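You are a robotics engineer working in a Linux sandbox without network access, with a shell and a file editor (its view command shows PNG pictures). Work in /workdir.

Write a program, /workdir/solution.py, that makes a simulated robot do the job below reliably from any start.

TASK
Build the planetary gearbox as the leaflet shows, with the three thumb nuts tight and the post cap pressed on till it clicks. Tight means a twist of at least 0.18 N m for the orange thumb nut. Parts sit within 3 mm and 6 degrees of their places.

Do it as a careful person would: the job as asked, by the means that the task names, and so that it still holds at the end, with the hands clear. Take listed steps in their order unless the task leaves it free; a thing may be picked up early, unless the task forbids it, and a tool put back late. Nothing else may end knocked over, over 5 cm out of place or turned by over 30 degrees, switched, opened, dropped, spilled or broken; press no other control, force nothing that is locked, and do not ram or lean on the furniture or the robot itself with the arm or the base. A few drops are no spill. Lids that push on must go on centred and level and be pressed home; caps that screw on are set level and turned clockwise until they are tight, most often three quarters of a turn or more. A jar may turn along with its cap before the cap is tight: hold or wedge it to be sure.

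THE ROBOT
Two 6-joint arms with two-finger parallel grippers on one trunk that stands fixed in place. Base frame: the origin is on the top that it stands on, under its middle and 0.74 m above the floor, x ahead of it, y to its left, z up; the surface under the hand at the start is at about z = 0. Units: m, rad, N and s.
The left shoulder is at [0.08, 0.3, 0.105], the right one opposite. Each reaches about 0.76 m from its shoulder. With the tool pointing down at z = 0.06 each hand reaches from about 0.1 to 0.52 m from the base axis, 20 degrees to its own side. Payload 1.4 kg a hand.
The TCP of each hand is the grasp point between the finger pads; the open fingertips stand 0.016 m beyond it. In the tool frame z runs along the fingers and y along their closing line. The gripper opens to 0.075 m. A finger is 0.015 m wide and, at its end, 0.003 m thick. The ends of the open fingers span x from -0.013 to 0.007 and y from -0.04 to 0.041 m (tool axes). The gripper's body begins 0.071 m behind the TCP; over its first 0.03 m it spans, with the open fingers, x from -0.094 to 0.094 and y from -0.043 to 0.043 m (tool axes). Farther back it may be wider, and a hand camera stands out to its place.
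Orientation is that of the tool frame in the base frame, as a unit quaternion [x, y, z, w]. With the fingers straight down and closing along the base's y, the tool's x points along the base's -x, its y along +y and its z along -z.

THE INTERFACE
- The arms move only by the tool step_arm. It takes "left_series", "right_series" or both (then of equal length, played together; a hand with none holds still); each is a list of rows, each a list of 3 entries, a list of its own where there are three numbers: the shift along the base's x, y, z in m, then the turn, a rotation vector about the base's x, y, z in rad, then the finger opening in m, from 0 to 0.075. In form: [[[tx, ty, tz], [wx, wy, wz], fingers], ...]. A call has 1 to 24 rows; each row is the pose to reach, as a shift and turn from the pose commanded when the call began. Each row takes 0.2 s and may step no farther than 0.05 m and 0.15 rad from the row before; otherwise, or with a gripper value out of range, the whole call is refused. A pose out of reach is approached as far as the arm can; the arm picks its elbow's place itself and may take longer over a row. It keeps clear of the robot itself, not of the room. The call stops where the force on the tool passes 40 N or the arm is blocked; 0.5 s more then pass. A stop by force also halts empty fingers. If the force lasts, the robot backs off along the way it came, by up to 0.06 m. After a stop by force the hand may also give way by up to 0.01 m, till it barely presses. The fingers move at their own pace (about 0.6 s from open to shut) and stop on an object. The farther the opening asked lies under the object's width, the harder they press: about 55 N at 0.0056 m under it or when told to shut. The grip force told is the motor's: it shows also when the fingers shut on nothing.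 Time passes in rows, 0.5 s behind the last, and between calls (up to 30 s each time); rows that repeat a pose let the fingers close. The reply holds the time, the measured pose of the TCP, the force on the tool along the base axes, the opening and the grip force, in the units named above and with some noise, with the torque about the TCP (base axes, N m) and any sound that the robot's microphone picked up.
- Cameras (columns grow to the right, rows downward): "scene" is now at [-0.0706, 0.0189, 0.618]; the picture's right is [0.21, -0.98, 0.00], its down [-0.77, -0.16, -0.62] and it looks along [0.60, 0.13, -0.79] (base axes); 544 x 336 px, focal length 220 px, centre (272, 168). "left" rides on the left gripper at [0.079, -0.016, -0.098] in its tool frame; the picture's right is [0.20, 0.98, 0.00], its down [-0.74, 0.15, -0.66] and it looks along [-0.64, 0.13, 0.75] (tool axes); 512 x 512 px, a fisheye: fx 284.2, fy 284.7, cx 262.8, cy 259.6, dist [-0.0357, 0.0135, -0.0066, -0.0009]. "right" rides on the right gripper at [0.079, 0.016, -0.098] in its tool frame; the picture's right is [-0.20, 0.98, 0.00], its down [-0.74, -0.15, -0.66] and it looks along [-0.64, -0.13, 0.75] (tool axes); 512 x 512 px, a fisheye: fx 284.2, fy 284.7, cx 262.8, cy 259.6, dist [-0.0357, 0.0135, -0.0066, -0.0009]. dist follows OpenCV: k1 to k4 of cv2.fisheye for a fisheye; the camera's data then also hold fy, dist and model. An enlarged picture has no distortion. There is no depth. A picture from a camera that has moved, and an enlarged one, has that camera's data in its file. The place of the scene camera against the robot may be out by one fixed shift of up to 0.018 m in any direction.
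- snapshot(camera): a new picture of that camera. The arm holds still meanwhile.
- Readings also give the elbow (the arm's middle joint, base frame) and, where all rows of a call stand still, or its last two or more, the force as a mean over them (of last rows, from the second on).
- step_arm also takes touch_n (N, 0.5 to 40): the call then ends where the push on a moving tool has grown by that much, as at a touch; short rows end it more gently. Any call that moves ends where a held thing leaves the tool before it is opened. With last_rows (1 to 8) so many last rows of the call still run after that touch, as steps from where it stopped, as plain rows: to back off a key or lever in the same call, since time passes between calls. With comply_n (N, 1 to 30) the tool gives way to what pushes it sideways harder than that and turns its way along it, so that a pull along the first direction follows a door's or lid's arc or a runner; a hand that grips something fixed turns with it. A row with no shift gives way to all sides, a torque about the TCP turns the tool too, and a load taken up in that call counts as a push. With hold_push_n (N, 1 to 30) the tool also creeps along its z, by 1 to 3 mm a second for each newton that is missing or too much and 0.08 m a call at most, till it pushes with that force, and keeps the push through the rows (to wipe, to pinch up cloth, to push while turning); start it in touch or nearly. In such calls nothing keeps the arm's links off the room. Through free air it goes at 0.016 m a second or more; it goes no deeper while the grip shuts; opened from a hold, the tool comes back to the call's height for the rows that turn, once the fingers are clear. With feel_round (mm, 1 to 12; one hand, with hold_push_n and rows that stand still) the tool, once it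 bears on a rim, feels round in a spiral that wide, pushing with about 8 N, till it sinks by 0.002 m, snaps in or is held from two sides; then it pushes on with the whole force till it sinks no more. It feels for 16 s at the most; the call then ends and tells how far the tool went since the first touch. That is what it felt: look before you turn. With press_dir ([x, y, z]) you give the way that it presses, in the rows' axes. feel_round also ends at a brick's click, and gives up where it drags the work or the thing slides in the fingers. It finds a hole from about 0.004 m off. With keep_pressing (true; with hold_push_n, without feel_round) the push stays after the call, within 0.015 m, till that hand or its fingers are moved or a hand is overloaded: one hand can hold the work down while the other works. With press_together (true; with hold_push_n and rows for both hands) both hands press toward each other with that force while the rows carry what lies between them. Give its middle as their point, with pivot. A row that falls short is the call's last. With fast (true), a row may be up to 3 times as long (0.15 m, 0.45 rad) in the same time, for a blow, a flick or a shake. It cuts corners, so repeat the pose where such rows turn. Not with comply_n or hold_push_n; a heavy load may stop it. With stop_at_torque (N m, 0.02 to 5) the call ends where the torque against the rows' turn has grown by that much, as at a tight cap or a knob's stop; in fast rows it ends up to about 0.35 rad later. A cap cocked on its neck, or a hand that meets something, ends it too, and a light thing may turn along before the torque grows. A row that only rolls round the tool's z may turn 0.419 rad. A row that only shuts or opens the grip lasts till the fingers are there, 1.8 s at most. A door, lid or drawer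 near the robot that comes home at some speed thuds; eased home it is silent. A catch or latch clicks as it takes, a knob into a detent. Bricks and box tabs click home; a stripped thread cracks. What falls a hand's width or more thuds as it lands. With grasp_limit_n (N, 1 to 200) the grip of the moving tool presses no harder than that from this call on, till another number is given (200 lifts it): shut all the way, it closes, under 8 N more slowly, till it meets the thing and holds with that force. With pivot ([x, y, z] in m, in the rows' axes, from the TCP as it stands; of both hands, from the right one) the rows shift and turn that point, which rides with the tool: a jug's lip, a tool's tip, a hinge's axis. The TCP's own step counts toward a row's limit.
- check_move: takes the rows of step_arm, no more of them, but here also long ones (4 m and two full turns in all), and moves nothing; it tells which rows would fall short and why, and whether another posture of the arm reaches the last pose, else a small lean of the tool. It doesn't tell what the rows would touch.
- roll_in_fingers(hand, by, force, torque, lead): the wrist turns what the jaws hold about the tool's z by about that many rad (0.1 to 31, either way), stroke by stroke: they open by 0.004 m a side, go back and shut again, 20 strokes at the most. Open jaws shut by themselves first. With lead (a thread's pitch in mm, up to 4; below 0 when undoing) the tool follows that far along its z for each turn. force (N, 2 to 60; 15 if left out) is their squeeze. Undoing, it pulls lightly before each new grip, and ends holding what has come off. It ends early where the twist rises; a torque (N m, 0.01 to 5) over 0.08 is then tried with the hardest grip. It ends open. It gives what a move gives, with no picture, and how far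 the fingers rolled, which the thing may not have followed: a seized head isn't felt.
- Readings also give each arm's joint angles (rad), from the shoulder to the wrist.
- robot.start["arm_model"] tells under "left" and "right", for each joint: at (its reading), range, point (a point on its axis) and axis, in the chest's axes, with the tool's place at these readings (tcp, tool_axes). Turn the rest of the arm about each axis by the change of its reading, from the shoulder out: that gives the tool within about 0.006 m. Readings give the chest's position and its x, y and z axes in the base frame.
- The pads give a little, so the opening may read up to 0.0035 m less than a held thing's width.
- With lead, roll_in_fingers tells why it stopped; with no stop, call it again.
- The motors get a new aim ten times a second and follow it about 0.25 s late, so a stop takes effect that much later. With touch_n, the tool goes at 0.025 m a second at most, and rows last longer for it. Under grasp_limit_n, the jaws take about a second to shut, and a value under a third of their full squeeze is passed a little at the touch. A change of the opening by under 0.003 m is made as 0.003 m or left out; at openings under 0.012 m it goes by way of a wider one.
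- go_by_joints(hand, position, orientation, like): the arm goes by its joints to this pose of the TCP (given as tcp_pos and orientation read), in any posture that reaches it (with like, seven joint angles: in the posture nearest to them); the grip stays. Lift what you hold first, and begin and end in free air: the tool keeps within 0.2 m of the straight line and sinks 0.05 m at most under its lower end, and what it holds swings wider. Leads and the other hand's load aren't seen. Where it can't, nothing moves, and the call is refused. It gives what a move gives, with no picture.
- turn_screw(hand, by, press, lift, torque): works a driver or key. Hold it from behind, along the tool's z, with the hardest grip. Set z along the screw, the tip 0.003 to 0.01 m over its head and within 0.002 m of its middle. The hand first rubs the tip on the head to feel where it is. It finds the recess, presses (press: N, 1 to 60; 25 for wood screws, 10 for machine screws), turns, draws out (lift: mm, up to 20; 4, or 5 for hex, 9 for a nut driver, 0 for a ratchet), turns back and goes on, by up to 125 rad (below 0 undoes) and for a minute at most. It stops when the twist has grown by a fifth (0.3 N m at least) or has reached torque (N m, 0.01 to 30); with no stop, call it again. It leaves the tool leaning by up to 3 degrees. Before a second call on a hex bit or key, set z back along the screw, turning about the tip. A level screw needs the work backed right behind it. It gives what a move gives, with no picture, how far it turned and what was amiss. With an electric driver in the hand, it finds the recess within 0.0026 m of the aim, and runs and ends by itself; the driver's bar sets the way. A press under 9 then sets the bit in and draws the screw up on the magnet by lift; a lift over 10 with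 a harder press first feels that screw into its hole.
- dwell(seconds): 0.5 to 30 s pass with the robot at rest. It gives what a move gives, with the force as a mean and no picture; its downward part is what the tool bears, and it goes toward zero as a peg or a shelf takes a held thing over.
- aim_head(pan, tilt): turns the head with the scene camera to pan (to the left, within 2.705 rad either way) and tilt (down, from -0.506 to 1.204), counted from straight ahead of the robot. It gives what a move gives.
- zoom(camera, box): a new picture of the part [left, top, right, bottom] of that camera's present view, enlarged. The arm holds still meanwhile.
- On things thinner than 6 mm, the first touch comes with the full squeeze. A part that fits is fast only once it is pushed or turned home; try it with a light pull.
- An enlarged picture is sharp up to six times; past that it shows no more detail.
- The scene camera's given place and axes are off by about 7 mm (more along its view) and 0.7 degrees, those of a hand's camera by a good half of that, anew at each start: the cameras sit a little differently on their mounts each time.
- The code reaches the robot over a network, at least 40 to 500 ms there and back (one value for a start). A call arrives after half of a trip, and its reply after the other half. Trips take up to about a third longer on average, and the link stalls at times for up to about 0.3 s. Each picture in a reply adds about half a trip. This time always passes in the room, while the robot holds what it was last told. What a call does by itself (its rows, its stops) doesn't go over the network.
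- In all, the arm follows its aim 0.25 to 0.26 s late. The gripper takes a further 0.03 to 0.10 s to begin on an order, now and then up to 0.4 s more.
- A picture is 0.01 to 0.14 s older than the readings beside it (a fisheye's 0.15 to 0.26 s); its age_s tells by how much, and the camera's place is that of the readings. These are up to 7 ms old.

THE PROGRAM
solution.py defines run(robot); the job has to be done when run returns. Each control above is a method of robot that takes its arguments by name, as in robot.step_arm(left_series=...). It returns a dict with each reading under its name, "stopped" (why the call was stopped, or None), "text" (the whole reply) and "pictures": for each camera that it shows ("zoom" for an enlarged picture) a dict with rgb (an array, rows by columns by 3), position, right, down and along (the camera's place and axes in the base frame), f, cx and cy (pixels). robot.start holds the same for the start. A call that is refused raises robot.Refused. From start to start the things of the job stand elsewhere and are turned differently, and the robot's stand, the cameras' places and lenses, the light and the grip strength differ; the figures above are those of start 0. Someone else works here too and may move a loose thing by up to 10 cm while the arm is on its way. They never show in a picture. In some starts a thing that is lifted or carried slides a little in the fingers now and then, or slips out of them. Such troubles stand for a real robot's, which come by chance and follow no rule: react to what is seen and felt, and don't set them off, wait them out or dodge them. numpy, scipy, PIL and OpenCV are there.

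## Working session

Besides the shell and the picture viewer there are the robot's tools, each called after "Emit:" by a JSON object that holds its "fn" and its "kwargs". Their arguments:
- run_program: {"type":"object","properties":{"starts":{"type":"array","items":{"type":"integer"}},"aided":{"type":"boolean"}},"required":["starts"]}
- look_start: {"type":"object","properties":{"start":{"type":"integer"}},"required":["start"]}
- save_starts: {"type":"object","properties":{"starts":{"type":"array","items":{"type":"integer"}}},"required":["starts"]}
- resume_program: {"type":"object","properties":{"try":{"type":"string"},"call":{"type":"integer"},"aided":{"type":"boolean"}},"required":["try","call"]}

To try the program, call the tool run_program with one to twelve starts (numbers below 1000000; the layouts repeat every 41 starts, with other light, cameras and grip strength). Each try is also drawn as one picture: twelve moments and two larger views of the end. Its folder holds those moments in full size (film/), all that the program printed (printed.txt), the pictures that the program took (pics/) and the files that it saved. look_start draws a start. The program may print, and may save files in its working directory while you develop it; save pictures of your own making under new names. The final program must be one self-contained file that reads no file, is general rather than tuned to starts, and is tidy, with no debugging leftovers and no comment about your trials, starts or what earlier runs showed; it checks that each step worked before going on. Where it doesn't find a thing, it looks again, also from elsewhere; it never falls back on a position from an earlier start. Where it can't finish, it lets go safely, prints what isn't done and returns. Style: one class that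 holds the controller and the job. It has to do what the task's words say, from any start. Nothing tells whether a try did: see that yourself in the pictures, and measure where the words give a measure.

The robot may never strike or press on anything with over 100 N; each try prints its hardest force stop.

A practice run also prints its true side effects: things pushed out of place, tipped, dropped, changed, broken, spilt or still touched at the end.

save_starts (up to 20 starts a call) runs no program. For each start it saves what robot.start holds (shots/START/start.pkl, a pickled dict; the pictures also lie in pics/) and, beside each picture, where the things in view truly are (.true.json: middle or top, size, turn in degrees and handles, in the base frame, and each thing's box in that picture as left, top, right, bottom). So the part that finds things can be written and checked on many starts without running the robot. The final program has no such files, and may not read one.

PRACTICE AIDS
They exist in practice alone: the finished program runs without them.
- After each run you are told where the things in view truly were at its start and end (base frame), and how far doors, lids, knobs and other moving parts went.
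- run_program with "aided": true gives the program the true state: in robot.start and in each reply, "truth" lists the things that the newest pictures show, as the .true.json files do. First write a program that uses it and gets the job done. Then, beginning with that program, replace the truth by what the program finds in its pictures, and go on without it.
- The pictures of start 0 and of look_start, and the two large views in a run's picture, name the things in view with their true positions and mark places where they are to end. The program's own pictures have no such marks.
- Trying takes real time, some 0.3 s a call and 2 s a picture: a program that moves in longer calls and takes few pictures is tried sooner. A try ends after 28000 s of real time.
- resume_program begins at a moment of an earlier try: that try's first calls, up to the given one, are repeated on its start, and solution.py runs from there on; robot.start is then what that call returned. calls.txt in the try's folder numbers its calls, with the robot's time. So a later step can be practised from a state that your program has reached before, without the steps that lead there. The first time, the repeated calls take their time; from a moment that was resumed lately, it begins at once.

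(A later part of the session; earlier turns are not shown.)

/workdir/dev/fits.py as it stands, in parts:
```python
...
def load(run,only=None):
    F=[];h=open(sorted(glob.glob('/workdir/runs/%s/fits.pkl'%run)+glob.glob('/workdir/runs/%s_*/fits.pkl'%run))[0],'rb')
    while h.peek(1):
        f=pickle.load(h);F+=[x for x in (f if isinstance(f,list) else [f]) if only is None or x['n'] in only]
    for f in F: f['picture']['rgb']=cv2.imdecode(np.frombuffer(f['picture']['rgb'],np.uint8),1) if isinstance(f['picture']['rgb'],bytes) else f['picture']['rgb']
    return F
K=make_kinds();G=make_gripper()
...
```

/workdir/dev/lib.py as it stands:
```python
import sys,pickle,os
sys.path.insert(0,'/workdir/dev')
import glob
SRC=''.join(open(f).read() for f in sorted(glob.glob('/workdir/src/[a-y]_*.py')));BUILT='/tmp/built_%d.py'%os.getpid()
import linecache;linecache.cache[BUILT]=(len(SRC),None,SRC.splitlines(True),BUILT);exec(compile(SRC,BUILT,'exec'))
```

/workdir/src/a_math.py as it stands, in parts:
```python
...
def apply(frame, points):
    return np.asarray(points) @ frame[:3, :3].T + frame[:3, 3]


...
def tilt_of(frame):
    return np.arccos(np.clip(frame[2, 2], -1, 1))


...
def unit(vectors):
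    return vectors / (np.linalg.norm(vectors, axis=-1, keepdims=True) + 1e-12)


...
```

```bash
cd /workdir; cat > dev/tr.py <<'E'
import pickle,sys,numpy as np,glob
run,a,b,name=sys.argv[1],int(sys.argv[2]),int(sys.argv[3]),sys.argv[4]
L=pickle.load(open('/workdir/runs/%s/log.pkl'%run,'rb'))
off=int(sys.argv[5]) if len(sys.argv)>5 else 0
N={}
for l in open('/workdir/runs/%s/notes.txt'%run): N.setdefault(int(l.split()[0]),[]).append(l.split(' ',1)[1].strip())
for i in range(a,b+1):
    fn,kw,r=L[i-off];T=r.get('truth') or []
    base=[t for t in T if t['name']=='gearbox base'];p=[t for t in T if name in t['name']]
    p=max(p,key=lambda t:t['centre'][2]) if p else None
    f=lambda t:'%4.0f %4.0f %3.0f y%4.0f t%d'%(*np.array(t['centre'][:2])*1e3,t['foot_top_z'][0]*1e3,t['yaw'],t['tilt']) if t else '-'
    print(i,fn[:5],'B',f(base[0] if base else None),'| P',f(p),'|',(N.get(i) or [''])[0][:80])
E
python dev/tr.py 031_start97 1549 1615 nut; python dev/tr.py 031_start97 1985 2004 nut
```

```text
1549 zoom B  333  185   0 y -86 t0 | P  388  188 106 y   6 t0 | held nut  (385.3 188.0 107.0 y6.2 t0.2) 0.7975  [1.9 -1.1 0.1|-0.2 -0.1 2.1]
1550 step_ B  333  185   0 y -86 t0 | P  385  188 102 y   6 t0 | 
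1551 step_ B  333  185   0 y -86 t0 | P  385  187  94 y   6 t0 | 
1552 step_ B  333  185   0 y -86 t0 | P  386  189  94 y   6 t0 | 
1553 dwell B  333  185   0 y -86 t0 | P  386  189  94 y   6 t0 | 
1554 zoom B  333  185   0 y -86 t0 | P  386  189  94 y   6 t0 | base base  (321.4 184.5 0.4 y-85.8 t0.0) 0.7547  [0.0 0.6 0.4|0.0 -0.0 0.1]
1555 zoom B  333  185   0 y -86 t0 | P  386  189  94 y   6 t0 | held nut  (382.8 189.3 94.8 y6.6 t0.2) 0.8197  [-0.2 0.1 0.2|-0.1 0.1 0.1]
1556 step_ B  333  185   0 y -86 t0 | P  387  189  87 y   6 t0 | 
1557 step_ B  333  185   0 y -86 t0 | P  388  188  83 y   7 t1 | feel 4 0.004741 [0.9 -0.1 0.7|-0.2 -0.2 0.3] [-1.0, 0.6, 0.0]
1558 step_ B  333  185   0 y -86 t0 | P  389  187  80 y   7 t1 | feel 2.5 0.002234 [1.9 -1.8 -0.3|-0.1 -0.3 0.1] [2.7, 0.0, -0.1]
1559 step_ B  333  185   0 y -86 t0 | P  388  189  78 y   7 t1 | feel 0.7 0.0006423 [1.7 0.4 -0.1|0.0 -0.8 0.4] [0.7, -0.8, 0.3]
1560 step_ B  333  185   0 y -86 t0 | P  389  189  78 y   7 t1 | feel -1.1 0.0002253 [1.1 -0.9 1.3|-0.2 -0.8 0.2] [2.9, -0.1, 6.6]
1561 step_ B  333  185   0 y -86 t0 | P  388  189  78 y   7 t1 | feel -2.8 -0.0002647 [1.7 0.4 2.5|-0.1 -0.9 0.4] [-2.8, -0.4, 4.9]
1562 step_ B  333  185   0 y -86 t0 | P  388  189  78 y   7 t1 | feel -4 -0.0005699 [1.5 0.3 3.4|-0.2 -0.9 0.2] [-2.0, 0.4, 7.5]
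1563 step_ B  333  185   0 y -86 t0 | P  387  188  97 y   7 t0 | 
1564 step_ B  333  185   0 y -86 t0 | P  387  188  96 y   7 t0 | 
1565 step_ B  333  185   0 y -86 t0 | P  385  188  93 y   7 t0 | 
1566 dwell B  333  185   0 y -86 t0 | P  385  188  93 y   7 t0 | 
1567 zoom B  333  185   0 y -86 t0 | P  385  188  93 y   7 t0 | base base  (321.4 184.5 0.4 y-85.8 t0.0) 0.7704  [-0.0 0.0 0.4|0.0 -0.0 -0.0]
1568 zoom B  333  185   0 y -86 t0 | P  385  188  93 y   7 t0 | held nut  (381.5 188.0 94.7 y7.0 t0.2) 0.8299  [-0.2 0.0 0.1|0.1 0.2 0.4]
1569 step_ B  333  185   0 y -86 t0 | P  386  188  85 y   7 t0 | 
1570 step_ B  333  185   0 y -86 t0 | P  388  190  82 y   8 t1 | feel 4 0.004545 [1.2 -0.1 0.5|-0.0 -0.1 0.4] [-2.8, 0.9, -1.1]
1571 step_ B  333  185   0 y -86 t0 | P  388  190  80 y   8 t0 | feel 2.5 0.00245 [0.6 0.5 -0.1|0.0 0.1 0.5] [-0.8, -0.6, -1.0]
1572 step_ B  333  185   0 y -86 t0 | P  390  191  78 y   8 t1 | feel 0.7 0.0004566 [2.7 0.8 -0.2|0.3 -0.6 0.5] [1.1, -0.5, -0.6]
1573 step_ B  333  185   0 y -86 t0 | P  389  190  78 y   8 t1 | feel -1.1 -4.931e-05 [2.4 1.3 1.1|0.2 -0.7 0.5] [-1.4, -0.3, 3.5]
1574 step_ B  333  185   0 y -86 t0 | P  389  190  78 y   8 t2 | feel -2.8 -0.0004551 [2.1 1.4 2.3|0.2 -0.9 0.4] [-0.7, 0.7, 9.1]
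1575 step_ B  333  185   0 y -86 t0 | P  389  190  78 y   8 t1 | feel -4 -0.0005643 [1.8 0.2 3.4|0.1 -0.8 0.4] [-2.1, 0.6, 8.4]
1576 step_ B  333  185   0 y -86 t0 | P  387  189  97 y   8 t0 | 
1577 step_ B  333  185   0 y -86 t0 | P  385  189  95 y   7 t0 | 
1578 step_ B  333  185   0 y -86 t0 | P  386  189  93 y   7 t0 | 
1579 dwell B  333  185   0 y -86 t0 | P  386  189  93 y   7 t0 | 
1580 zoom B  333  185   0 y -86 t0 | P  386  189  93 y   7 t0 | base base  (321.4 184.7 0.3 y-85.9 t0.1) 0.7566  [0.1 0.1 0.3|0.0 -0.1 -0.0]
1581 zoom B  333  185   0 y -86 t0 | P  386  189  93 y   7 t0 | held nut  (382.8 189.0 94.6 y7.2 t0.2) 0.8395  [-0.1 0.0 0.1|-0.0 0.0 0.5]
1582 step_ B  333  185   0 y -86 t0 | P  386  189  84 y   7 t0 | 
1583 step_ B  333  185   0 y -86 t0 | P  387  188  82 y   7 t0 | feel 4 0.004731 [0.5 -1.0 0.7|0.2 -0.1 -0.4] [1.3, -0.7, 0.7]
1584 step_ B  333  185   0 y -86 t0 | P  387  190  79 y   7 t0 | feel 2.5 0.002341 [-0.5 0.7 -0.2|0.2 0.0 -0.3] [0.6, -0.3, -0.2]
1585 step_ B  333  185   0 y -86 t0 | P  388  190  78 y   7 t1 | feel 0.7 0.001154 [0.6 0.9 0.5|0.5 -0.1 -0.4] [1.5, -0.8, 0.5]
1586 step_ B  333  185   0 y -86 t0 | P  391  190  78 y   7 t1 | feel -1.1 0.0002196 [3.0 -0.0 1.3|0.0 -0.9 -0.9] [0.0, 0.0, 4.6]
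1587 step_ B  333  185   0 y -86 t0 | P  391  190  78 y   7 t1 | feel -2.8 3.172e-05 [2.9 0.2 2.8|0.3 -0.8 -0.7] [2.5, -0.5, 9.2]
1588 step_ B  333  185   0 y -86 t0 | P  390  190  78 y   7 t1 | feel -4 -0.0002787 [2.9 0.2 3.7|0.1 -1.0 -0.8] [-0.3, 1.0, 9.0]
1589 step_ B  333  185   0 y -86 t0 | P  387  189  98 y   7 t0 | 
1590 step_ B  333  185   0 y -86 t0 | P  385  189  94 y   8 t0 | 
1591 step_ B  333  185   0 y -86 t0 | P  387  188  94 y   8 t0 | 
1592 dwell B  333  185   0 y -86 t0 | P  387  188  94 y   8 t0 | 
1593 zoom B  333  185   0 y -86 t0 | P  387  189  94 y   8 t0 | base base  (321.5 185.1 0.3 y-85.7 t0.0) 0.7682  [0.0 0.4 0.3|0.0 -0.0 0.1]
1594 zoom B  333  185   0 y -86 t0 | P  387  189  94 y   8 t0 | held nut  (383.6 189.7 95.2 y8.1 t0.2) 0.8494  [-0.0 0.0 0.0|0.0 0.0 0.5]
1595 step_ B  333  185   0 y -86 t0 | P  386  189  85 y   8 t0 | 
1596 step_ B  333  185   0 y -86 t0 | P  387  189  81 y   8 t0 | feel 4 0.003104 [0.3 -0.4 -0.9|0.0 0.1 0.3] [-0.5, 0.0, -0.6]
1597 step_ B  333  185   0 y -86 t0 | P  386  189  79 y   8 t0 | feel 2.5 0.001699 [-1.3 -0.4 -0.8|-0.0 0.1 0.4] [2.4, -0.9, -0.1]
1598 step_ B  333  185   0 y -86 t0 | P  390  190  78 y   9 t1 | feel 0.7 0.0005926 [2.8 0.1 -0.1|0.0 -0.8 0.5] [0.7, -1.4, 1.2]
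1599 step_ B  333  185   0 y -86 t0 | P  391  189  78 y   9 t1 | feel -1.1 0.0001814 [3.2 -0.4 1.3|-0.2 -0.8 0.9] [1.7, -0.5, 4.2]
1600 step_ B  333  185   0 y -86 t0 | P  390  189  78 y   9 t1 | feel -2.8 0.0003821 [3.1 -1.2 3.2|-0.0 -0.9 0.8] [2.8, 0.3, 6.9]
1601 step_ B  333  185   0 y -86 t0 | P  390  189  78 y   9 t1 | feel -4 6.453e-05 [2.8 -1.3 4.1|-0.5 -0.8 0.7] [-0.6, 0.7, 6.5]
1602 step_ B  333  185   0 y -86 t0 | P  388  188  99 y   8 t0 | 
1603 step_ B  333  185   0 y -86 t0 | P  386  188  95 y   8 t0 | 
1604 step_ B  333  185   0 y -86 t0 | P  385  191  92 y   8 t0 | 
1605 dwell B  333  185   0 y -86 t0 | P  385  191  92 y   8 t0 | 
1606 zoom B  333  185   0 y -86 t0 | P  385  191  92 y   8 t0 | base base  (321.1 183.8 0.4 y-85.9 t0.0) 0.7417  [-0.4 -1.3 0.4|-0.0 -0.0 -0.2]
1607 zoom B  333  185   0 y -86 t0 | P  385  191  92 y   8 t0 | held nut  (381.4 190.4 93.0 y8.2 t0.2) 0.851  [-0.1 0.0 0.0|0.1 0.2 0.3]
1608 step_ B  333  185   0 y -86 t0 | P  387  190  87 y   8 t0 | 
1609 step_ B  333  185   0 y -86 t0 | P  387  188  81 y   8 t1 | feel 4 0.003951 [-0.1 0.6 -0.0|-0.2 0.1 -0.3] [-2.0, 0.7, -1.0]
1610 step_ B  333  185   0 y -86 t0 | P  388  188  79 y   8 t0 | feel 2.5 0.00205 [0.7 -0.6 -0.4|-0.1 0.0 -0.4] [0.1, 0.0, -0.1]
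1611 step_ B  333  185   0 y -86 t0 | P  387  187  78 y   8 t1 | feel 0.7 0.000944 [0.5 -0.9 0.2|-0.1 -0.1 -0.4] [-1.6, -0.6, -0.6]
1612 step_ B  333  185   0 y -86 t0 | P  388  186  78 y   7 t1 | feel -1.1 1.855e-05 [1.6 -2.0 1.1|-0.5 -0.4 -0.8] [-2.0, 1.1, 1.6]
1613 step_ B  333  185   0 y -86 t0 | P  388  186  78 y   8 t1 | feel -2.8 -0.0001872 [1.6 -1.7 2.6|-0.6 -0.4 -0.8] [-1.2, -0.3, 6.6]
1614 step_ B  333  185   0 y -86 t0 | P  388  186  78 y   8 t1 | feel -4 -0.0004962 [1.2 -2.5 3.5|-0.7 -0.4 -0.8] [-1.7, 0.2, 7.8]
1615 step_ B  333  185   0 y -86 t0 | P  386  187  94 y   8 t0 | SETBACK the nut does not go onto its pin
1985 step_ B  333  185   0 y -86 t0 | P  387  188  93 y  79 t1 | 
1986 dwell B  333  185   0 y -86 t0 | P  387  188  93 y  79 t1 | 
1987 zoom B  333  185   0 y -86 t0 | P  387  188  93 y  79 t1 | base base  (320.4 183.5 0.4 y-85.9 t0.0) 0.7259  [-0.3 -0.3 0.4|-0.0 -0.0 -0.1]
1988 zoom B  333  185   0 y -86 t0 | P  387  188  93 y  79 t1 | held nut  (383.6 187.5 94.3 y79.3 t0.6) 0.803  [-0.0 0.0 0.1|0.0 -0.0 0.2]
1989 step_ B  333  185   0 y -86 t0 | P  384  189  83 y  79 t0 | 
1990 step_ B  333  185   0 y -86 t0 | P  386  188  81 y  79 t0 | feel 4 0.003179 [0.3 0.5 -0.8|0.1 -0.2 -0.4] [-1.7, 0.4, -1.5]
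1991 step_ B  333  185   0 y -86 t0 | P  386  187  79 y  78 t1 | feel 2.5 0.002165 [0.3 -0.4 -0.3|-0.1 -0.4 -0.6] [0.9, 0.4, 0.5]
1992 step_ B  333  185   0 y -86 t0 | P  385  187  79 y  78 t1 | feel 0.7 0.001569 [-0.4 0.5 0.9|-0.1 -0.4 -0.5] [1.1, -1.2, 0.6]
1993 step_ B  333  185   0 y -86 t0 | P  386  188  76 y  78 t1 | feel -1.1 -0.001034 [-0.5 0.1 0.1|0.0 -0.6 -1.0] [1.9, -0.1, -0.4]
1994 step_ B  333  185   0 y -86 t0 | P  386  188  73 y  78 t1 | feel -2.8 -0.003819 [-0.0 0.2 -1.0|0.3 -0.5 -0.9] [2.0, 0.0, 0.1]
1995 step_ B  333  185   0 y -86 t0 | P  386  188  73 y  78 t1 | lower 0.00728 [-0.1 0.2 1.1|0.3 -0.5 -0.9] [1.3, -1.3, 1.3] 0
1996 step_ B  333  185   0 y -86 t0 | P  386  188  72 y  79 t0 | lower 0.005568 [0.1 1.1 2.4|-0.1 -0.7 -0.7] [5.5, -1.5, 10.3] 0
1997 step_ B  333  185   0 y -86 t0 | P  386  188  72 y  79 t0 | lower 0.005257 [-0.1 0.6 3.8|-0.2 -0.9 -0.9] [-1.7, 1.1, 6.7] 0
1998 step_ B  333  185   0 y -86 t0 | P  386  188  72 y  79 t0 | 
1999 step_ B  333  185   0 y -86 t0 | P  386  188  72 y  79 t0 | 
2000 step_ B  333  185   0 y -86 t0 | P  386  188  72 y  79 t0 | 
2001 step_ B  333  185   0 y -86 t0 | P  386  188  72 y  79 t0 | 
2002 dwell B  333  185   0 y -86 t0 | P  386  188  72 y  79 t0 | 
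2003 zoom B  333  185   0 y -86 t0 | P  386  188  72 y  79 t0 | base base  (320.5 183.7 0.1 y-85.9 t0.0) 0.6364  [0.1 0.2 0.1|-0.0 -0.0 0.0]
2004 zoom B  333  185   0 y -86 t0 | P  386  188  72 y  79 t0 | on pin nut  (382.4 188.3 72.4 y-75.4 t0.1) 0.7452  [-0.1 0.1 6.3|-0.0 0.0 10.5]
```

```bash
cd /workdir; grep -l feel_round runs/*/calls.txt | head; grep -l hold_push runs/*/calls.txt | head; ls runs; head -5 runs/031_start97/calls.txt; grep -rn "feel_round" dev/*.py runs/*/*.py 2>/dev/null | head
```

```text
001_start0
003_start0
004_start0
005_start1
006_start0
007_start0
007_start5
007_start7
008_start0
009_start7
010_start0
011_start1
011_start10
011_start2
011_start3
012_start41
012_start45
012_start46
012_start47
012_start49
012_start52
012_start54
012_start55
013_start41
014_start46
015_start46
016_start46
017_start46
018_start46
019_start46
020_start46
021_start46
022_start46
023_start46
024_start46
025_start87
026_start87
027_start0
028_start0
029_start82
029_start83
029_start85
029_start87
029_start88
029_start97
030_start87
031_start82
031_start83
031_start85
031_start87
031_start88
031_start97
1 4.7 s step_arm
2 9.1 s step_arm
3 10.5 s aim_head
4 10.8 s snapshot
5 15.0 s step_arm
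```

```bash
cd /workdir; cat src/e_arm.py src/h_find.py; cat src/g_room.py
```

```text
# ---------------------------------------------------------------- arm kinematics
# Joint angles: turn of the foot, shoulder, elbow, wrist pitch, wrist side, roll; alike for both arms.

OPEN, STIFFNESS = 0.075, 3500.0
JOINT_PLAY = np.array([0.0018, 0.0035, 0.003, 0.0065, 0.007, 0.008])
JOINT_WEIGHT = np.array([1.0, 1.5, 1.5, 1.0, 1.0, 0.6])
PARKED = np.array([0.0, -0.5, 1.25, 0.9, 0.0, 0.0])


def read_pose(reply, side):
    return pose(reply[side + '_tcp_pos'], Rotation.from_quat(reply[side + '_orientation']).as_matrix())


def arm_geometry(start, side):
    """Link lengths and joint limits from the robot's own model of an arm."""
    model, real = start['arm_model'][side], [0, 1, 3, 4, 5, 6]
    points = np.array(model['point'])[real] + start['chest position']
    axes, at = unit(np.array(model['axis'])[real]), np.array(model['at'])[real]
    tool = np.array(model['tool_axes'])
    tcp = np.array(model['tcp']) + start['chest position']
    signs = np.sign([axes[0, 2], 1, 1, 1, axes[4] @ tool[0], axes[5] @ tool[2]])
    wrist = points[4] + axes[4] * ((points[5] - points[4]) @ axes[4])
    upper, fore = points[2] - points[1], points[3] - points[2]
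    bend = np.arccos(unit(upper) @ unit(fore)) - at[2]
    limits = (np.array(model['range'])[real] - [[0], [0], [-bend], [bend], [np.pi / 2], [0]]) * signs[:, None]
    return SimpleNamespace(
        foot=np.r_[points[0, :2], points[1, 2]], shoulder=np.linalg.norm((points[1] - points[0])[:2]),
        upper=np.linalg.norm(upper), fore=np.linalg.norm(fore), wrist=np.linalg.norm(wrist - points[3]),
        hand=tool @ (tcp - wrist), low=limits.min(1), high=limits.max(1),
        camera=inverse(read_pose(start, side)) @ camera_pose(start['pictures'][side]))


def link_frames(arm, angles):
    """Frames at the shoulder, the elbow, the wrist's pitch joint, the wrist's centre and the TCP."""
    frame = pose(arm.foot, turn((0, 0, angles[0]))) @ pose((arm.shoulder, 0, 0), turn((0, angles[1], 0)))
    frames = [frame]
    for shift, rotation in (((0, 0, arm.upper), turn((0, angles[2], 0))), ((0, 0, arm.fore), turn((0, angles[3], 0))),
                            ((0, 0, arm.wrist), turn((angles[4], 0, 0)) @ turn((0, 0, angles[5]))), (arm.hand, None)):
        frames.append(frames[-1] @ pose(shift, rotation))
    return frames


def forward(arm, angles):
    return link_frames(arm, angles)[-1]


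def backward(arm, tool):
    """Joint angles for a pose of the TCP, or None where the links are too short."""
    wrist = tool[:3, 3] - tool[:3, :3] @ arm.hand - arm.foot
    heading = np.arctan2(wrist[1], wrist[0])
    local = turn((0, 0, -heading)) @ tool[:3, :3]
    pitch = np.arctan2(local[0, 2], local[2, 2]) % (2 * np.pi)
    out = np.hypot(wrist[0], wrist[1]) - arm.shoulder - arm.wrist * np.sin(pitch)
    rise = wrist[2] - arm.wrist * np.cos(pitch)
    cosine = (out ** 2 + rise ** 2 - arm.upper ** 2 - arm.fore ** 2) / (2 * arm.upper * arm.fore)
    if abs(cosine) > 1:
        return None
    elbow = np.arccos(cosine)
    shoulder = np.arctan2(out, rise) - np.arctan2(arm.fore * np.sin(elbow), arm.upper + arm.fore * cosine)
    return np.array([heading, shoulder, elbow, pitch - shoulder - elbow,
                     -np.arcsin(local[1, 2]), np.arctan2(local[1, 0], local[1, 1])])


def jacobian(shape, angles, point):
    """How a point that rides with the tool shifts and turns with each joint."""
    frames = [true_tool(shape, angles + 1e-5 * joint) @ pose(point) for joint in np.eye(7, 6)]
    return np.array([difference(frame, frames[6]) / 1e-5 for frame in frames[:6]]).T


def hand_pose(position, yaw, tilt):
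    """The fingers point down, tilted away from the camera's side toward the heading yaw."""
    return pose(position, turn((0, 0, yaw)) @ turn((0, np.pi - tilt, 0)))


def zoom_box(picture, point, half):
    """The box of a hand camera's picture whose enlargement shows that much round a point of the camera's frame."""
    depth = max(point[2], 0.3 * np.linalg.norm(point))
    centre, half = point[:2] / depth, min(half * np.linalg.norm(point) / depth ** 2, 0.8)
    size, wanted = np.array(picture['rgb'].shape[1::-1]), np.r_[centre - half, centre + half]
    box = np.tile(project(picture, np.r_[centre, 1.0]), 2) + [-20, -20, 20, 20]
    for _ in range(30):
        corners = rays(picture, box[[[0, 1], [2, 1], [0, 3], [2, 3]]] - 0.5)
        corners = corners[:, :2] / np.maximum(corners[:, 2:], 0.1)
        box += (wanted - np.r_[corners.min(0), corners.max(0)]) * picture['f'] * 0.6 / (1 + 1.5 * np.max(wanted ** 2))
        box = np.clip(box, [0, 0, 20, 20], np.r_[size - 20, size])
        box[2:] = np.maximum(box[2:], box[:2] + 20)
    return [round(float(edge), 1) for edge in box]


# ---------------------------------------------------------------- finding parts by their colours
# A colour is the logarithm of red over green, of blue over green and of green, against the mat's; with deviations.

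COLOURS = {
    'mat': ((0, 0, -0.1), (0.03, 0.03, 0.35)),
    'wood': ((0.2, -0.24, -0.2), (0.035, 0.055, 0.4)),
    'plain': ((0.1, -0.085, -0.4), (0.035, 0.05, 0.5)),
    'blue': ((-0.28, 0.38, -1.0), (0.12, 0.12, 0.45)),
    'yellow': ((0.27, -0.9, -0.3), (0.07, 0.2, 0.4)),
    'green': ((-0.42, -0.44, -0.5), (0.16, 0.14, 0.45)),
    'orange': ((0.68, -0.65, -0.5), (0.13, 0.2, 0.35)),
    'red': ((0.8, -0.14, -1.1), (0.22, 0.1, 0.45)),
}
LABELS = {name: number for number, name in enumerate([*COLOURS, 'dark'])}


def surroundings(values, size):
    """The median round each cell of a map, over a square of that many cells."""
    coarse = np.uint8(np.clip(values[::2, ::2] * 50 + 128, 0, 255))
    return (cv2.resize(cv2.medianBlur(coarse, int(size / 4) * 2 + 1), values.shape[::-1]) - 127.5) / 50


def colour_labels(shades, cell):
    """For each cell of a map, the number of its colour. Plain and dark are also judged against the surroundings."""
    red, green, blue = cv2.split(shades)
    labels = np.argmin([sum(((channel - middle) / spread) ** 2 / 2 + float(np.log(spread)) for channel, middle, spread
                            in zip((red - green, blue - green, green), *colour)) for colour in COLOURS.values()], 0)
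    paler = red - blue < surroundings(red - blue, 0.07 / cell) - 0.07
    labels[paler & (labels == LABELS['wood'])] = LABELS['plain']
    shade = surroundings(green, 0.07 / cell) - green
    labels[(shade > 0.15) & (red - green > 0.025) & (labels == LABELS['mat'])] = LABELS['plain']
    labels[(shade > np.where(labels == LABELS['plain'], 0.45, 0.7)) & (labels <= LABELS['plain'])] = LABELS['dark']
    return labels


def floor_map(view, tint, centre, half, cell, blockers):
    """The colours of a view, cast onto the table round a centre. What is hidden or out of view is -1."""
    low, steps = np.asarray(centre[:2]) - half, np.arange(int(2 * half / cell)) * cell
    ground = np.stack(np.broadcast_arrays(low[0] + steps[:, None], low[1] + steps, 0.0), -1)
    local = apply(inverse(view.frame), ground)
    pixels = project(view.picture, local)
    shown = (unit(local)[..., 2] > 0.55) & np.all((pixels >= 0) & (pixels < view.size), -1)
    coarse = ground[::4, ::4]
    free = np.uint8(unhidden(view, coarse.reshape(-1, 3), blockers).reshape(coarse.shape[:2]))
    shown &= cv2.erode(free, np.ones((2, 2)), anchor=(0, 0)).repeat(4, 0).repeat(4, 1)[:len(steps), :len(steps)] > 0
    labels = colour_labels(sample(log_colours(view.picture, 0.8), pixels) - tint.astype(np.float32), cell)
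    return SimpleNamespace(low=low, cell=cell, eye=view.frame[:3, 3], labels=np.where(shown, labels, -1))


def shadow_match(floor, signs, kind, frame, reach):
    """Slide a part's outline, as cast onto the table, over the map. Returns how well it fits at best, and where."""
    points = apply(frame, kind.dots)
    cast = floor.eye[:2] + (points[:, :2] - floor.eye[:2]) * floor.eye[2] / (floor.eye[2] - points[:, 2:])
    cells = np.rint((cast - floor.low) / floor.cell).astype(int)
    band, slack = int(np.ceil(4 * MM / floor.cell)), int(reach / floor.cell)
    corner = cells.min(0) - band - 1
    shadow = np.zeros(cells.max(0) - corner + band + 2, np.uint8)
    shadow[tuple((cells - corner).T)] = 1
    shadow = cv2.morphologyEx(shadow, cv2.MORPH_CLOSE, np.ones((3, 3), np.uint8))
    around = cv2.dilate(shadow, cv2.getStructuringElement(cv2.MORPH_ELLIPSE, (2 * band + 1,) * 2)) - shadow
    template = (0.6 * shadow / shadow.sum() - 0.4 * around / around.sum()).astype(np.float32)
    shift = np.float32([[1, 0, slack - corner[1]], [0, 1, slack - corner[0]]])
    window = cv2.warpAffine(signs, shift, (shadow.shape[1] + 2 * slack, shadow.shape[0] + 2 * slack))
    scores = cv2.matchTemplate(window, template, cv2.TM_CCORR)
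    best = np.array(np.unravel_index(np.argmax(scores), scores.shape))
    return scores.max(), pose(np.r_[(best - slack) * floor.cell * (1 - kind.height / 2 / floor.eye[2]), 0]) @ frame


def sightings(floor, kind):
    """Scores and poses of what looks like this kind of part on a map, the best first."""
    own = np.isin(floor.labels, [LABELS[name] for name in kind.colours])
    signs = np.where(floor.labels < 0, 0, 2 * own - 1).astype(np.float32)
    key = np.uint8(own if kind.colours[0] == 'plain' else floor.labels == LABELS[kind.colours[0]])
    key = cv2.morphologyEx(cv2.morphologyEx(key, cv2.MORPH_CLOSE, np.ones((2, 2))), cv2.MORPH_OPEN,
                           np.ones((int(np.ceil(kind.thinnest / floor.cell)),) * 2))
    _, _, stats, centres = cv2.connectedComponentsWithStats(key)
    areas, found = stats[1:, 4] * floor.cell ** 2 / kind.area, []
    for centre in centres[1:][(areas > 0.15) & (areas < 8)]:
        spot = floor.low + centre[::-1] * floor.cell
        spot += (floor.eye[:2] - spot) * kind.height / 3 / floor.eye[2]
        yaws = np.arange(0, kind.outline_period, 0.2) if kind.outline_period else [0.0]
        score, frame = max((shadow_match(floor, signs, kind, upright(*spot, 0, yaw), 0.01 + 0.5 * kind.radius)
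                            for yaw in yaws), key=lambda match: match[0])
        if score < 0.25:
            continue
        yaws = np.linspace(-0.15, 0.15, 7) if kind.outline_period else [0.0]
        found.append(max((shadow_match(floor, signs, kind, frame @ upright(0, 0, 0, yaw), 0.008) for yaw in yaws),
                         key=lambda match: match[0]))
    return sorted(found, key=lambda match: -match[0])


# ---------------------------------------------------------------- clearance

def table_spots(near, far, right, left):
    return np.stack(np.meshgrid(np.arange(near, far, 0.035), np.arange(right, left, 0.035), 0), -1).reshape(-1, 3)


def relief(bodies, centre, half, cell):
    """For each millimetre of height, the level distance to anything that high, round a centre."""
    low, count = np.asarray(centre[:2]) - half, int(2 * half / cell)
    heights = np.zeros((count, count), np.uint8)
    for model, frame in bodies:
        points = apply(frame, model.skin)
        index = np.floor((points[:, :2] - low) / cell).astype(int)
        inside = np.all((index >= 0) & (index < count), 1)
        np.maximum.at(heights, tuple(index[inside].T), np.clip(np.rint(points[inside, 2] / MM), 0, 250).astype(np.uint8))
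    heights = cv2.morphologyEx(heights, cv2.MORPH_CLOSE, np.ones((2, 2), np.uint8), borderValue=0)
    levels = np.unique(heights)
    layers = [cv2.distanceTransform(np.uint8(heights <= level), cv2.DIST_L2, 5) for level in levels]
    return SimpleNamespace(low=low, cell=cell, layers=(np.minimum(layers, 0.05 / cell) - 0.5) * cell,
                           layer_at=np.searchsorted(levels, np.arange(256), 'right') - 1)


def room_in(land, points):
    """The least level distance from some points to the things that reach as high as they are."""
    index = np.clip(((points[:, :2] - land.low) / land.cell).astype(int), 0, land.layers.shape[1] - 1)
    layer = land.layer_at[np.clip(points[:, 2] / MM, 0, 255).astype(int)]
    return float(land.layers[layer, index[:, 0], index[:, 1]].min())


HAND_BALLS = np.array([[-44, 0, -115, 34], [-44, 0, -165, 38], [-68, 30, -72, 34], [-68, -30, -72, 34],
                       [-18, 32, -68, 32], [-18, -32, -68, 32], [-15, 0, -25, 36], [0, 0, 0, 20], [35, 0, -120, 18]]) * MM


def arm_balls(shape, angles):
    """Rows of x, y, z and radius that hold the foot and the upper arm, the forearm, and the hand of an arm."""
    shoulder, elbow, pitch, _, tool = shape.stand @ np.array(link_frames(shape, angles * shape.gain + shape.offset))
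    column = [[*shape.foot[:2], z, 0.048] for z in (0.03, 0.07, 0.11)]
    column += [[*shape.foot[:2] + (0, y), 0, 0.036] for y in (-0.075, -0.04, 0.04, 0.075)]
    upper = np.linspace([*shoulder[:3, 3], 0.036], [*elbow[:3, 3], 0.046], 7)
    fore = np.linspace([*apply(elbow, (-0.045, 0, 0)), 0.048], [*pitch[:3, 3], 0.042], 7)
    motor = [[*apply(pitch, (out, 0, shape.wrist)), 0.04] for out in (-0.065, 0)]
    camera = [[*apply(tool @ shape.camera, (0, 0, -0.015)), 0.022]]
    return np.r_[column, upper], fore, np.r_[motor, np.c_[apply(tool, HAND_BALLS[:, :3]), HAND_BALLS[:, 3]], camera]


def ball_gap(some, others):
    return np.min(np.linalg.norm(some[:, None, :3] - others[:, :3], axis=2) - some[:, None, 3] - others[:, 3])


def wrist_place(shape, angles):
    """The wrist's level distance from the foot, and its height."""
    wrist = link_frames(shape, angles)[3][:3, 3]
    return np.linalg.norm((wrist - shape.foot)[:2]), wrist[2]


def with_wrist_at(shape, angles, out, height):
    """A posture like the given one, with the wrist at that distance from the foot and that height, or None."""
    for pitch in np.arange(min(angles[1:4].sum(), np.pi), 2.0, -0.08):
        rotation = turn((0, pitch, 0))
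        lifted = backward(shape, pose(np.r_[shape.foot[:2] + (out, 0), height] + rotation @ shape.hand, rotation))
        if lifted is not None and joint_room(shape, lifted) > 0.05:
            return np.r_[angles[0], lifted[1:4], angles[4:]]
    return None


def along_path(corners):
    """A function from 0 to 1 that runs through some postures."""
    corners = np.array(corners)
    marks = np.r_[0, np.cumsum(np.linalg.norm(np.diff(corners, axis=0) * JOINT_WEIGHT, axis=1) + 1e-6)]
    return lambda share: np.array([np.interp(share * marks[-1], marks, column) for column in corners.T])
```

```bash
cd /workdir; python - <<'E'
import pickle,glob
for f in sorted(glob.glob('runs/*/log.pkl')):
    try: L=pickle.load(open(f,'rb'))
    except Exception as e: continue
    n=[i for i,x in enumerate(L) if isinstance(x,tuple) and len(x)==3 and isinstance(x[1],dict) and ('feel_round' in x[1] or 'hold_push_n' in x[1] or 'comply_n' in x[1])]
    if n: print(f,n[:20],[ {k:v for k,v in L[i][1].items() if 'series' not in k} for i in n[:3]])
E
python dev/tr.py 031_start88 182 246 bearing | cut -c1-130 | grep -v dwell
```

```text
182 zoom B  294   44   0 y -76 t0 | P  283   43 104 y 129 t2 | base base  (279.0 43.6 0.3 y-75.7 t0.0) 0.8708  [1.0 1.0 0.3|0.0 -0
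183 zoom B  294   44   0 y -76 t0 | P  283   43 104 y 129 t2 | held bearing  (276.6 44.8 104.3 y-106.4 t0.5) 0.7001  [-0.0 -0.0 0.
184 step_ B  294   44   0 y -76 t0 | P  284   42  98 y 128 t2 | 
185 step_ B  294   44   0 y -76 t0 | P  285   42  91 y 128 t2 | feel 4 0.002938 [-0.1 0.7 -1.1|0.5 0.4 -0.1] [0.9, -0.9, 0.2]
186 step_ B  294   44   0 y -76 t0 | P  285   42  91 y 128 t2 | feel 2.5 0.002337 [-0.4 0.6 -0.2|0.5 0.4 -0.2] [-0.5, 0.8, -0.6]
187 step_ B  294   44   0 y -76 t0 | P  286   42  88 y 128 t2 | feel 0.7 -0.0002575 [0.2 0.4 -1.0|0.5 0.3 -0.2] [1.6, -2.0, 0.4]
188 step_ B  294   44   0 y -76 t0 | P  290   41  89 y 128 t2 | feel -1.1 -0.0003524 [3.4 -0.8 0.7|0.1 -0.6 -0.4] [-1.1, 1.8, -0.4
189 step_ B  294   44   0 y -76 t0 | P  288   40  88 y 128 t2 | feel -2.8 -0.0006538 [2.1 -1.5 2.1|0.2 -0.6 -0.6] [0.1, -0.5, 4.5]
190 step_ B  294   44   0 y -76 t0 | P  288   40  88 y 128 t2 | feel -4 -0.0007413 [3.3 -0.6 3.3|0.2 -0.7 -0.5] [-0.7, -0.7, 4.7]
191 step_ B  294   44   0 y -76 t0 | P  286   41 111 y 129 t2 | 
192 step_ B  294   44   0 y -76 t0 | P  285   41 108 y 128 t2 | 
193 step_ B  294   44   0 y -76 t0 | P  285   42 102 y 128 t2 | 
195 zoom B  294   44   0 y -76 t0 | P  285   42 103 y 128 t2 | base base  (278.7 43.3 0.5 y-75.7 t0.0) 0.8529  [-0.3 -0.3 0.5|0.0 
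196 zoom B  294   44   0 y -76 t0 | P  285   42 103 y 128 t2 | held bearing  (278.3 43.2 103.1 y-106.8 t0.3) 0.7065  [0.0 -0.1 -0.
197 step_ B  294   44   0 y -76 t0 | P  285   41  96 y 128 t2 | 
198 step_ B  294   44   0 y -76 t0 | P  285   41  91 y 128 t2 | feel 4 0.002545 [-0.3 -0.2 -1.5|-0.2 0.5 -0.1] [-0.5, 0.2, -1.3]
199 step_ B  294   44   0 y -76 t0 | P  285   41  91 y 128 t2 | feel 2.5 0.00204 [0.2 -0.1 -0.5|-0.3 0.4 -0.1] [0.7, -2.9, 0.3]
200 step_ B  294   44   0 y -76 t0 | P  286   41  90 y 128 t2 | feel 0.7 0.001128 [0.1 -0.5 0.4|-0.4 0.3 -0.1] [-0.1, -2.5, -0.2]
201 step_ B  294   44   0 y -76 t0 | P  287   41  89 y 128 t1 | feel -1.1 -0.0002253 [1.1 -1.4 0.9|-0.6 -0.1 -0.5] [0.8, -1.5, 1.3
202 step_ B  294   44   0 y -76 t0 | P  287   39  89 y 128 t1 | feel -2.8 -0.0009265 [1.2 -2.0 1.9|-0.9 0.1 -0.2] [-1.6, 2.2, 0.5]
203 step_ B  294   44   0 y -76 t0 | P  287   40  89 y 127 t1 | feel -4 -0.0009323 [1.9 -1.3 3.1|-0.9 -0.2 -0.3] [-0.6, 1.9, 0.9]
204 step_ B  294   44   0 y -76 t0 | P  286   41 110 y 128 t2 | 
205 step_ B  294   44   0 y -76 t0 | P  285   41 107 y 128 t2 | 
206 step_ B  294   44   0 y -76 t0 | P  285   42 105 y 128 t2 | 
208 zoom B  294   44   0 y -76 t0 | P  285   42 105 y 128 t2 | base base  (279.1 43.3 0.5 y-75.7 t0.0) 0.8596  [0.5 -0.0 0.5|0.0 0
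209 zoom B  294   44   0 y -76 t0 | P  285   42 105 y 128 t2 | held bearing  (279.0 43.3 105.3 y-107.0 t0.2) 0.6966  [-0.0 -0.0 0.
210 step_ B  294   44   0 y -76 t0 | P  285   42  97 y 128 t2 | 
211 step_ B  294   44   0 y -76 t0 | P  286   42  92 y 128 t2 | feel 4 0.003554 [0.1 -0.1 -0.4|-0.4 0.3 -0.1] [1.3, -2.1, -0.1]
212 step_ B  294   44   0 y -76 t0 | P  286   41  90 y 127 t2 | feel 2.5 0.001673 [0.5 0.0 -0.8|-0.3 0.3 -0.0] [0.3, -0.8, -1.0]
213 step_ B  294   44   0 y -76 t0 | P  286   41  91 y 127 t2 | feel 0.7 0.001454 [0.1 -0.5 0.8|-0.4 0.3 -0.2] [-0.2, 1.2, -1.3]
214 step_ B  294   44   0 y -76 t0 | P  287   39  89 y 127 t1 | feel -1.1 -0.000407 [1.6 -1.9 0.7|-0.7 -0.3 -0.4] [2.2, -2.7, 2.9]
215 step_ B  294   44   0 y -76 t0 | P  287   39  89 y 127 t1 | feel -2.8 -0.0008246 [1.6 -1.8 2.0|-0.9 -0.4 -0.5] [0.2, -3.5, 7.2
216 step_ B  294   44   0 y -76 t0 | P  287   39  89 y 127 t1 | feel -4 -0.001203 [1.3 -1.6 2.8|-0.7 -0.3 -0.5] [-0.2, -0.3, 4.6]
217 step_ B  294   44   0 y -76 t0 | P  286   41 110 y 127 t2 | 
218 step_ B  294   44   0 y -76 t0 | P  286   42 107 y 127 t2 | 
219 step_ B  294   44   0 y -76 t0 | P  285   41 103 y 128 t2 | 
221 zoom B  294   44   0 y -76 t0 | P  285   41 103 y 128 t2 | base base  (278.6 43.4 0.4 y-75.7 t0.0) 0.873  [-0.5 0.2 0.4|0.0 0.
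222 zoom B  294   44   0 y -76 t0 | P  285   41 103 y 128 t2 | held bearing  (278.3 42.5 103.8 y-106.5 t0.1) 0.7044  [-0.0 -0.0 -0
223 step_ B  294   44   0 y -76 t0 | P  284   42  95 y 128 t2 | 
224 step_ B  294   44   0 y -76 t0 | P  285   42  91 y 128 t2 | feel 4 0.002422 [-0.2 0.2 -1.6|-0.1 0.2 0.5] [-1.2, 0.8, -1.0]
225 step_ B  294   44   0 y -76 t0 | P  286   42  90 y 128 t2 | feel 2.5 0.001814 [-0.3 -0.0 -0.7|-0.2 0.1 0.6] [-0.6, 0.3, -1.3]
226 step_ B  294   44   0 y -76 t0 | P  286   41  90 y 128 t2 | feel 0.7 0.001188 [0.2 -0.8 0.5|-0.4 -0.0 0.6] [-0.2, 2.0, -0.6]
227 step_ B  294   44   0 y -76 t0 | P  287   40  89 y 129 t1 | feel -1.1 -0.0003508 [1.3 -1.5 0.7|-0.7 -0.6 1.2] [2.7, -2.1, 1.7]
228 step_ B  294   44   0 y -76 t0 | P  288   39  89 y 129 t1 | feel -2.8 -0.0006856 [2.1 -3.0 2.1|-1.1 -0.3 0.9] [1.1, -1.3, 3.7]
229 step_ B  294   44   0 y -76 t0 | P  287   39  89 y 129 t1 | feel -4 -0.00126 [1.8 -1.6 2.7|-0.8 -0.5 1.0] [1.0, -1.9, 6.9]
230 step_ B  294   44   0 y -76 t0 | P  286   42 110 y 128 t2 | 
231 step_ B  294   44   0 y -76 t0 | P  286   42 107 y 128 t2 | 
232 step_ B  294   44   0 y -76 t0 | P  284   41 104 y 127 t2 | 
234 zoom B  294   44   0 y -76 t0 | P  284   41 104 y 127 t2 | base base  (278.6 43.5 0.2 y-75.8 t0.0) 0.868  [-0.0 0.0 0.2|0.0 0.
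235 zoom B  294   44   0 y -76 t0 | P  284   41 104 y 127 t2 | held bearing  (278.1 42.6 103.6 y-106.9 t0.0) 0.7051  [-0.0 -0.0 0.
236 step_ B  294   44   0 y -76 t0 | P  284   42  95 y 127 t2 | 
237 step_ B  294   44   0 y -76 t0 | P  285   41  93 y 127 t2 | feel 4 0.003968 [0.5 -0.2 -0.0|-0.3 0.1 -0.2] [-0.5, -0.3, 0.0]
238 step_ B  294   44   0 y -76 t0 | P  284   42  90 y 127 t2 | feel 2.5 0.001601 [-0.8 0.5 -0.9|-0.1 0.3 -0.2] [-1.6, 0.3, -1.7]
239 step_ B  294   44   0 y -76 t0 | P  285   41  90 y 127 t2 | feel 0.7 0.0009727 [0.4 -0.6 0.3|-0.3 0.1 -0.2] [-1.2, 2.0, -1.4]
240 step_ B  294   44   0 y -76 t0 | P  286   41  88 y 127 t2 | feel -1.1 -0.0005441 [0.6 -0.6 0.6|-0.5 -0.0 -0.4] [-1.3, 1.5, -1.
241 step_ B  294   44   0 y -76 t0 | P  285   42  87 y 127 t2 | feel -2.8 -0.002413 [-0.0 -0.1 0.4|-0.3 0.1 -0.3] [-0.1, -0.7, -0.
242 step_ B  294   44   0 y -76 t0 | P  285   42  84 y 126 t2 | lower 0.07308 [0.3 0.4 3.9|-0.4 -0.1 -0.4] [-0.1, -3.2, 10.4] 0
243 step_ B  294   44   0 y -76 t0 | P  285   42  82 y 126 t2 | lower 0.07086 [0.5 0.7 7.9|-0.5 -0.5 -0.4] [-1.5, -2.6, 16.2] 0
244 step_ B  294   44   0 y -76 t0 | P  285   42  81 y 126 t2 | lower 0.06926 [0.4 0.8 8.5|-0.4 -0.7 -0.5] [-1.7, -3.1, 19.6] 0
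245 step_ B  294   44   0 y -76 t0 | P  285   42  79 y 126 t2 | lower 0.06747 [0.5 0.7 8.3|-0.4 -0.7 -0.5] [-1.2, -3.1, 20.3] 0
246 step_ B  294   44   0 y -76 t0 | P  285   42  78 y 126 t2 | lower 0.06607 [0.3 0.6 8.7|-0.4 -0.7 -0.7] [-1.3, -3.3, 19.9] 0
```

```bash
cd /workdir; cat > dev/bias.py <<'E'
exec(open('/workdir/dev/fits.py').read().split("if __name__")[0])
np.set_printoptions(precision=2,suppress=True,linewidth=200)
NAME={'bearing':'bearing','carrier':'carrier','ring':'ring gear','planet':'planet gear','sun':'sun','cover':'three','nut':'nut','crank':'crank','cap':'post cap'}
def truth_pose(t,kind):
    m=K[kind].model;c=(m.points.max(0)+m.points.min(0))/2
    return t,c
def rows(run):
    L=pickle.load(open('/workdir/runs/%s/log.pkl'%run,'rb'));F=load(run);out=[]
    for f in F:
        if f['what']!='held': continue
        g=[x for x in F if x['n']==f['n'] and x['what']=='fine']
        if not g: continue
        T=L[f['n']][2].get('truth') or []
        p=[t for t in T if NAME[f['kind']] in t['name']];b=[t for t in T if t['name']=='gearbox base']
        if not p or not b: continue
        p=max(p,key=lambda t:t['centre'][2]);out.append((f,g[0],p,b[0]))
    return out
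def errs(kind,frame,base,p,b):
    m=K[kind].model;c=(m.points.max(0)+m.points.min(0))/2
    cb=np.array([0,.009,.0445])
    return (apply(frame,c)-apply(base,cb)-(np.array(p['centre'])-np.r_[b['centre'][:2],.0445]))*1e3
if __name__=='__main__':
  for run in sys.argv[1:]:
    R=rows(run);groups=[]
    for f,g,p,b in R:
        e=errs(f['kind'],f['frame'],g['frame'],p,b);los=unit(f['frame'][:3,3]-f['cam'][:3,3])
        if not groups or groups[-1][0]!=f['kind'] or groups[-1][1]@los<0.995: groups.append((f['kind'],los,[],f['n']))
        groups[-1][2].append(np.r_[e,np.degrees(tilt_of(f['frame'])),p['tilt'],f['conf'],g['frame'][2,3]*1e3])
    print(run)
    for k,los,E,n in groups:
        E=np.array(E);h=unit(los[:2]);m=E.mean(0)
        print('  %5d %-8s n=%2d  along %5.2f side %5.2f z %5.2f  (sd z %.2f) tilt %.1f true %.1f conf %.2f basez %.2f'%(n,k,len(E),m[:2]@h,m[:2]@[-h[1],h[0]],m[2],E[:,2].std(),m[3],m[4],m[5],m[6]))
E
python dev/bias.py 031_start97 031_start87 031_start85 031_start83 031_start88
```

```text
031_start97
    221 bearing  n= 2  along -0.48 side  0.68 z -0.11  (sd z 0.00) tilt 0.7 true 1.5 conf 0.64 basez 0.10
    282 carrier  n= 2  along  5.94 side -11.26 z  0.55  (sd z 0.34) tilt 0.4 true 0.5 conf 0.76 basez 0.29
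    336 ring     n= 5  along -10.41 side  8.28 z  0.63  (sd z 0.22) tilt 0.7 true 0.6 conf 0.70 basez 0.40
    455 planet   n= 3  along -0.62 side  0.38 z  0.34  (sd z 0.33) tilt 0.2 true 0.0 conf 0.66 basez 0.22
    608 planet   n= 4  along -0.54 side  0.16 z  0.52  (sd z 0.21) tilt 0.5 true 0.2 conf 0.64 basez 0.20
   1243 planet   n= 2  along  0.27 side  0.49 z  0.04  (sd z 0.08) tilt 0.4 true 0.5 conf 0.63 basez 0.18
   1288 sun      n= 6  along -1.21 side  0.08 z  0.95  (sd z 0.38) tilt 0.4 true 0.3 conf 0.73 basez 0.22
   1424 sun      n= 2  along -1.15 side -0.03 z  1.10  (sd z 0.33) tilt 0.5 true 0.5 conf 0.72 basez 0.13
   1504 cover    n= 2  along -26.28 side -6.19 z -0.17  (sd z 0.21) tilt 0.3 true 0.0 conf 0.77 basez 0.25
   1549 nut      n= 6  along -0.49 side -0.30 z  0.75  (sd z 0.33) tilt 0.2 true 0.0 conf 0.83 basez 0.36
   1649 nut      n= 6  along -0.53 side  0.24 z  0.70  (sd z 0.37) tilt 0.3 true 0.0 conf 0.83 basez 0.26
   1752 nut      n= 6  along -0.94 side  0.23 z  0.86  (sd z 0.30) tilt 0.4 true 0.3 conf 0.84 basez 0.42
   1853 nut      n= 6  along -0.04 side  0.02 z  0.62  (sd z 0.39) tilt 0.2 true 0.0 conf 0.82 basez 0.10
   1956 nut      n= 4  along -0.60 side  0.00 z  0.79  (sd z 0.18) tilt 0.4 true 0.5 conf 0.81 basez 0.37
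   2190 nut      n= 2  along -0.07 side -0.19 z -0.29  (sd z 0.31) tilt 1.9 true 1.5 conf 0.72 basez 0.26
   2359 nut      n= 6  along -0.93 side -0.47 z  0.53  (sd z 0.37) tilt 0.5 true 0.3 conf 0.79 basez 0.30
   2568 crank    n= 2  along -0.35 side -0.25 z  0.47  (sd z 0.08) tilt 1.3 true 1.0 conf 0.85 basez 0.42
   2626 cap      n= 2  along  0.59 side -0.52 z -0.74  (sd z 0.24) tilt 0.6 true 0.5 conf 0.72 basez 0.17
031_start87
     92 bearing  n= 2  along  0.07 side  0.56 z -0.25  (sd z 0.43) tilt 0.6 true 1.5 conf 0.65 basez 0.14
    180 carrier  n= 2  along  2.06 side -12.92 z  0.44  (sd z 0.15) tilt 0.4 true 0.5 conf 0.69 basez 0.01
    243 ring     n= 2  along  0.74 side -0.20 z -0.07  (sd z 0.13) tilt 0.3 true 0.0 conf 0.65 basez 0.14
    332 planet   n= 2  along  0.36 side  0.01 z  0.31  (sd z 0.04) tilt 0.4 true 0.0 conf 0.63 basez 0.11
    412 planet   n= 2  along  0.04 side  0.26 z  0.55  (sd z 0.18) tilt 0.1 true 0.0 conf 0.64 basez 0.15
031_start85
     94 bearing  n= 2  along  0.06 side  0.11 z -0.35  (sd z 0.32) tilt 1.0 true 1.0 conf 0.65 basez 0.09
    177 carrier  n= 1  along -0.11 side  0.07 z  0.17  (sd z 0.00) tilt 1.3 true 1.0 conf 0.73 basez 0.11
    183 carrier  n= 1  along  0.54 side  0.46 z  0.71  (sd z 0.00) tilt 0.2 true 0.0 conf 0.74 basez 0.11
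    254 ring     n= 1  along -9.72 side  9.83 z  0.09  (sd z 0.00) tilt 0.7 true 0.0 conf 0.66 basez 0.23
    260 ring     n= 2  along -9.04 side  9.68 z -0.08  (sd z 0.14) tilt 0.2 true 0.0 conf 0.68 basez 0.12
    413 planet   n= 2  along -0.31 side  0.04 z  0.57  (sd z 0.23) tilt 0.5 true 1.0 conf 0.56 basez -0.05
    488 planet   n= 2  along -0.81 side  0.63 z  0.14  (sd z 0.02) tilt 0.2 true 0.0 conf 0.66 basez 0.05
    534 planet   n= 2  along  0.13 side  0.14 z  0.59  (sd z 0.12) tilt 0.2 true 0.0 conf 0.58 basez 0.26
031_start83
    131 bearing  n= 6  along  0.62 side  0.15 z -0.19  (sd z 0.28) tilt 0.5 true 1.2 conf 0.69 basez 0.33
031_start88
    177 bearing  n= 6  along  0.22 side  0.23 z -0.87  (sd z 0.21) tilt 0.4 true 1.8 conf 0.70 basez 0.30
```

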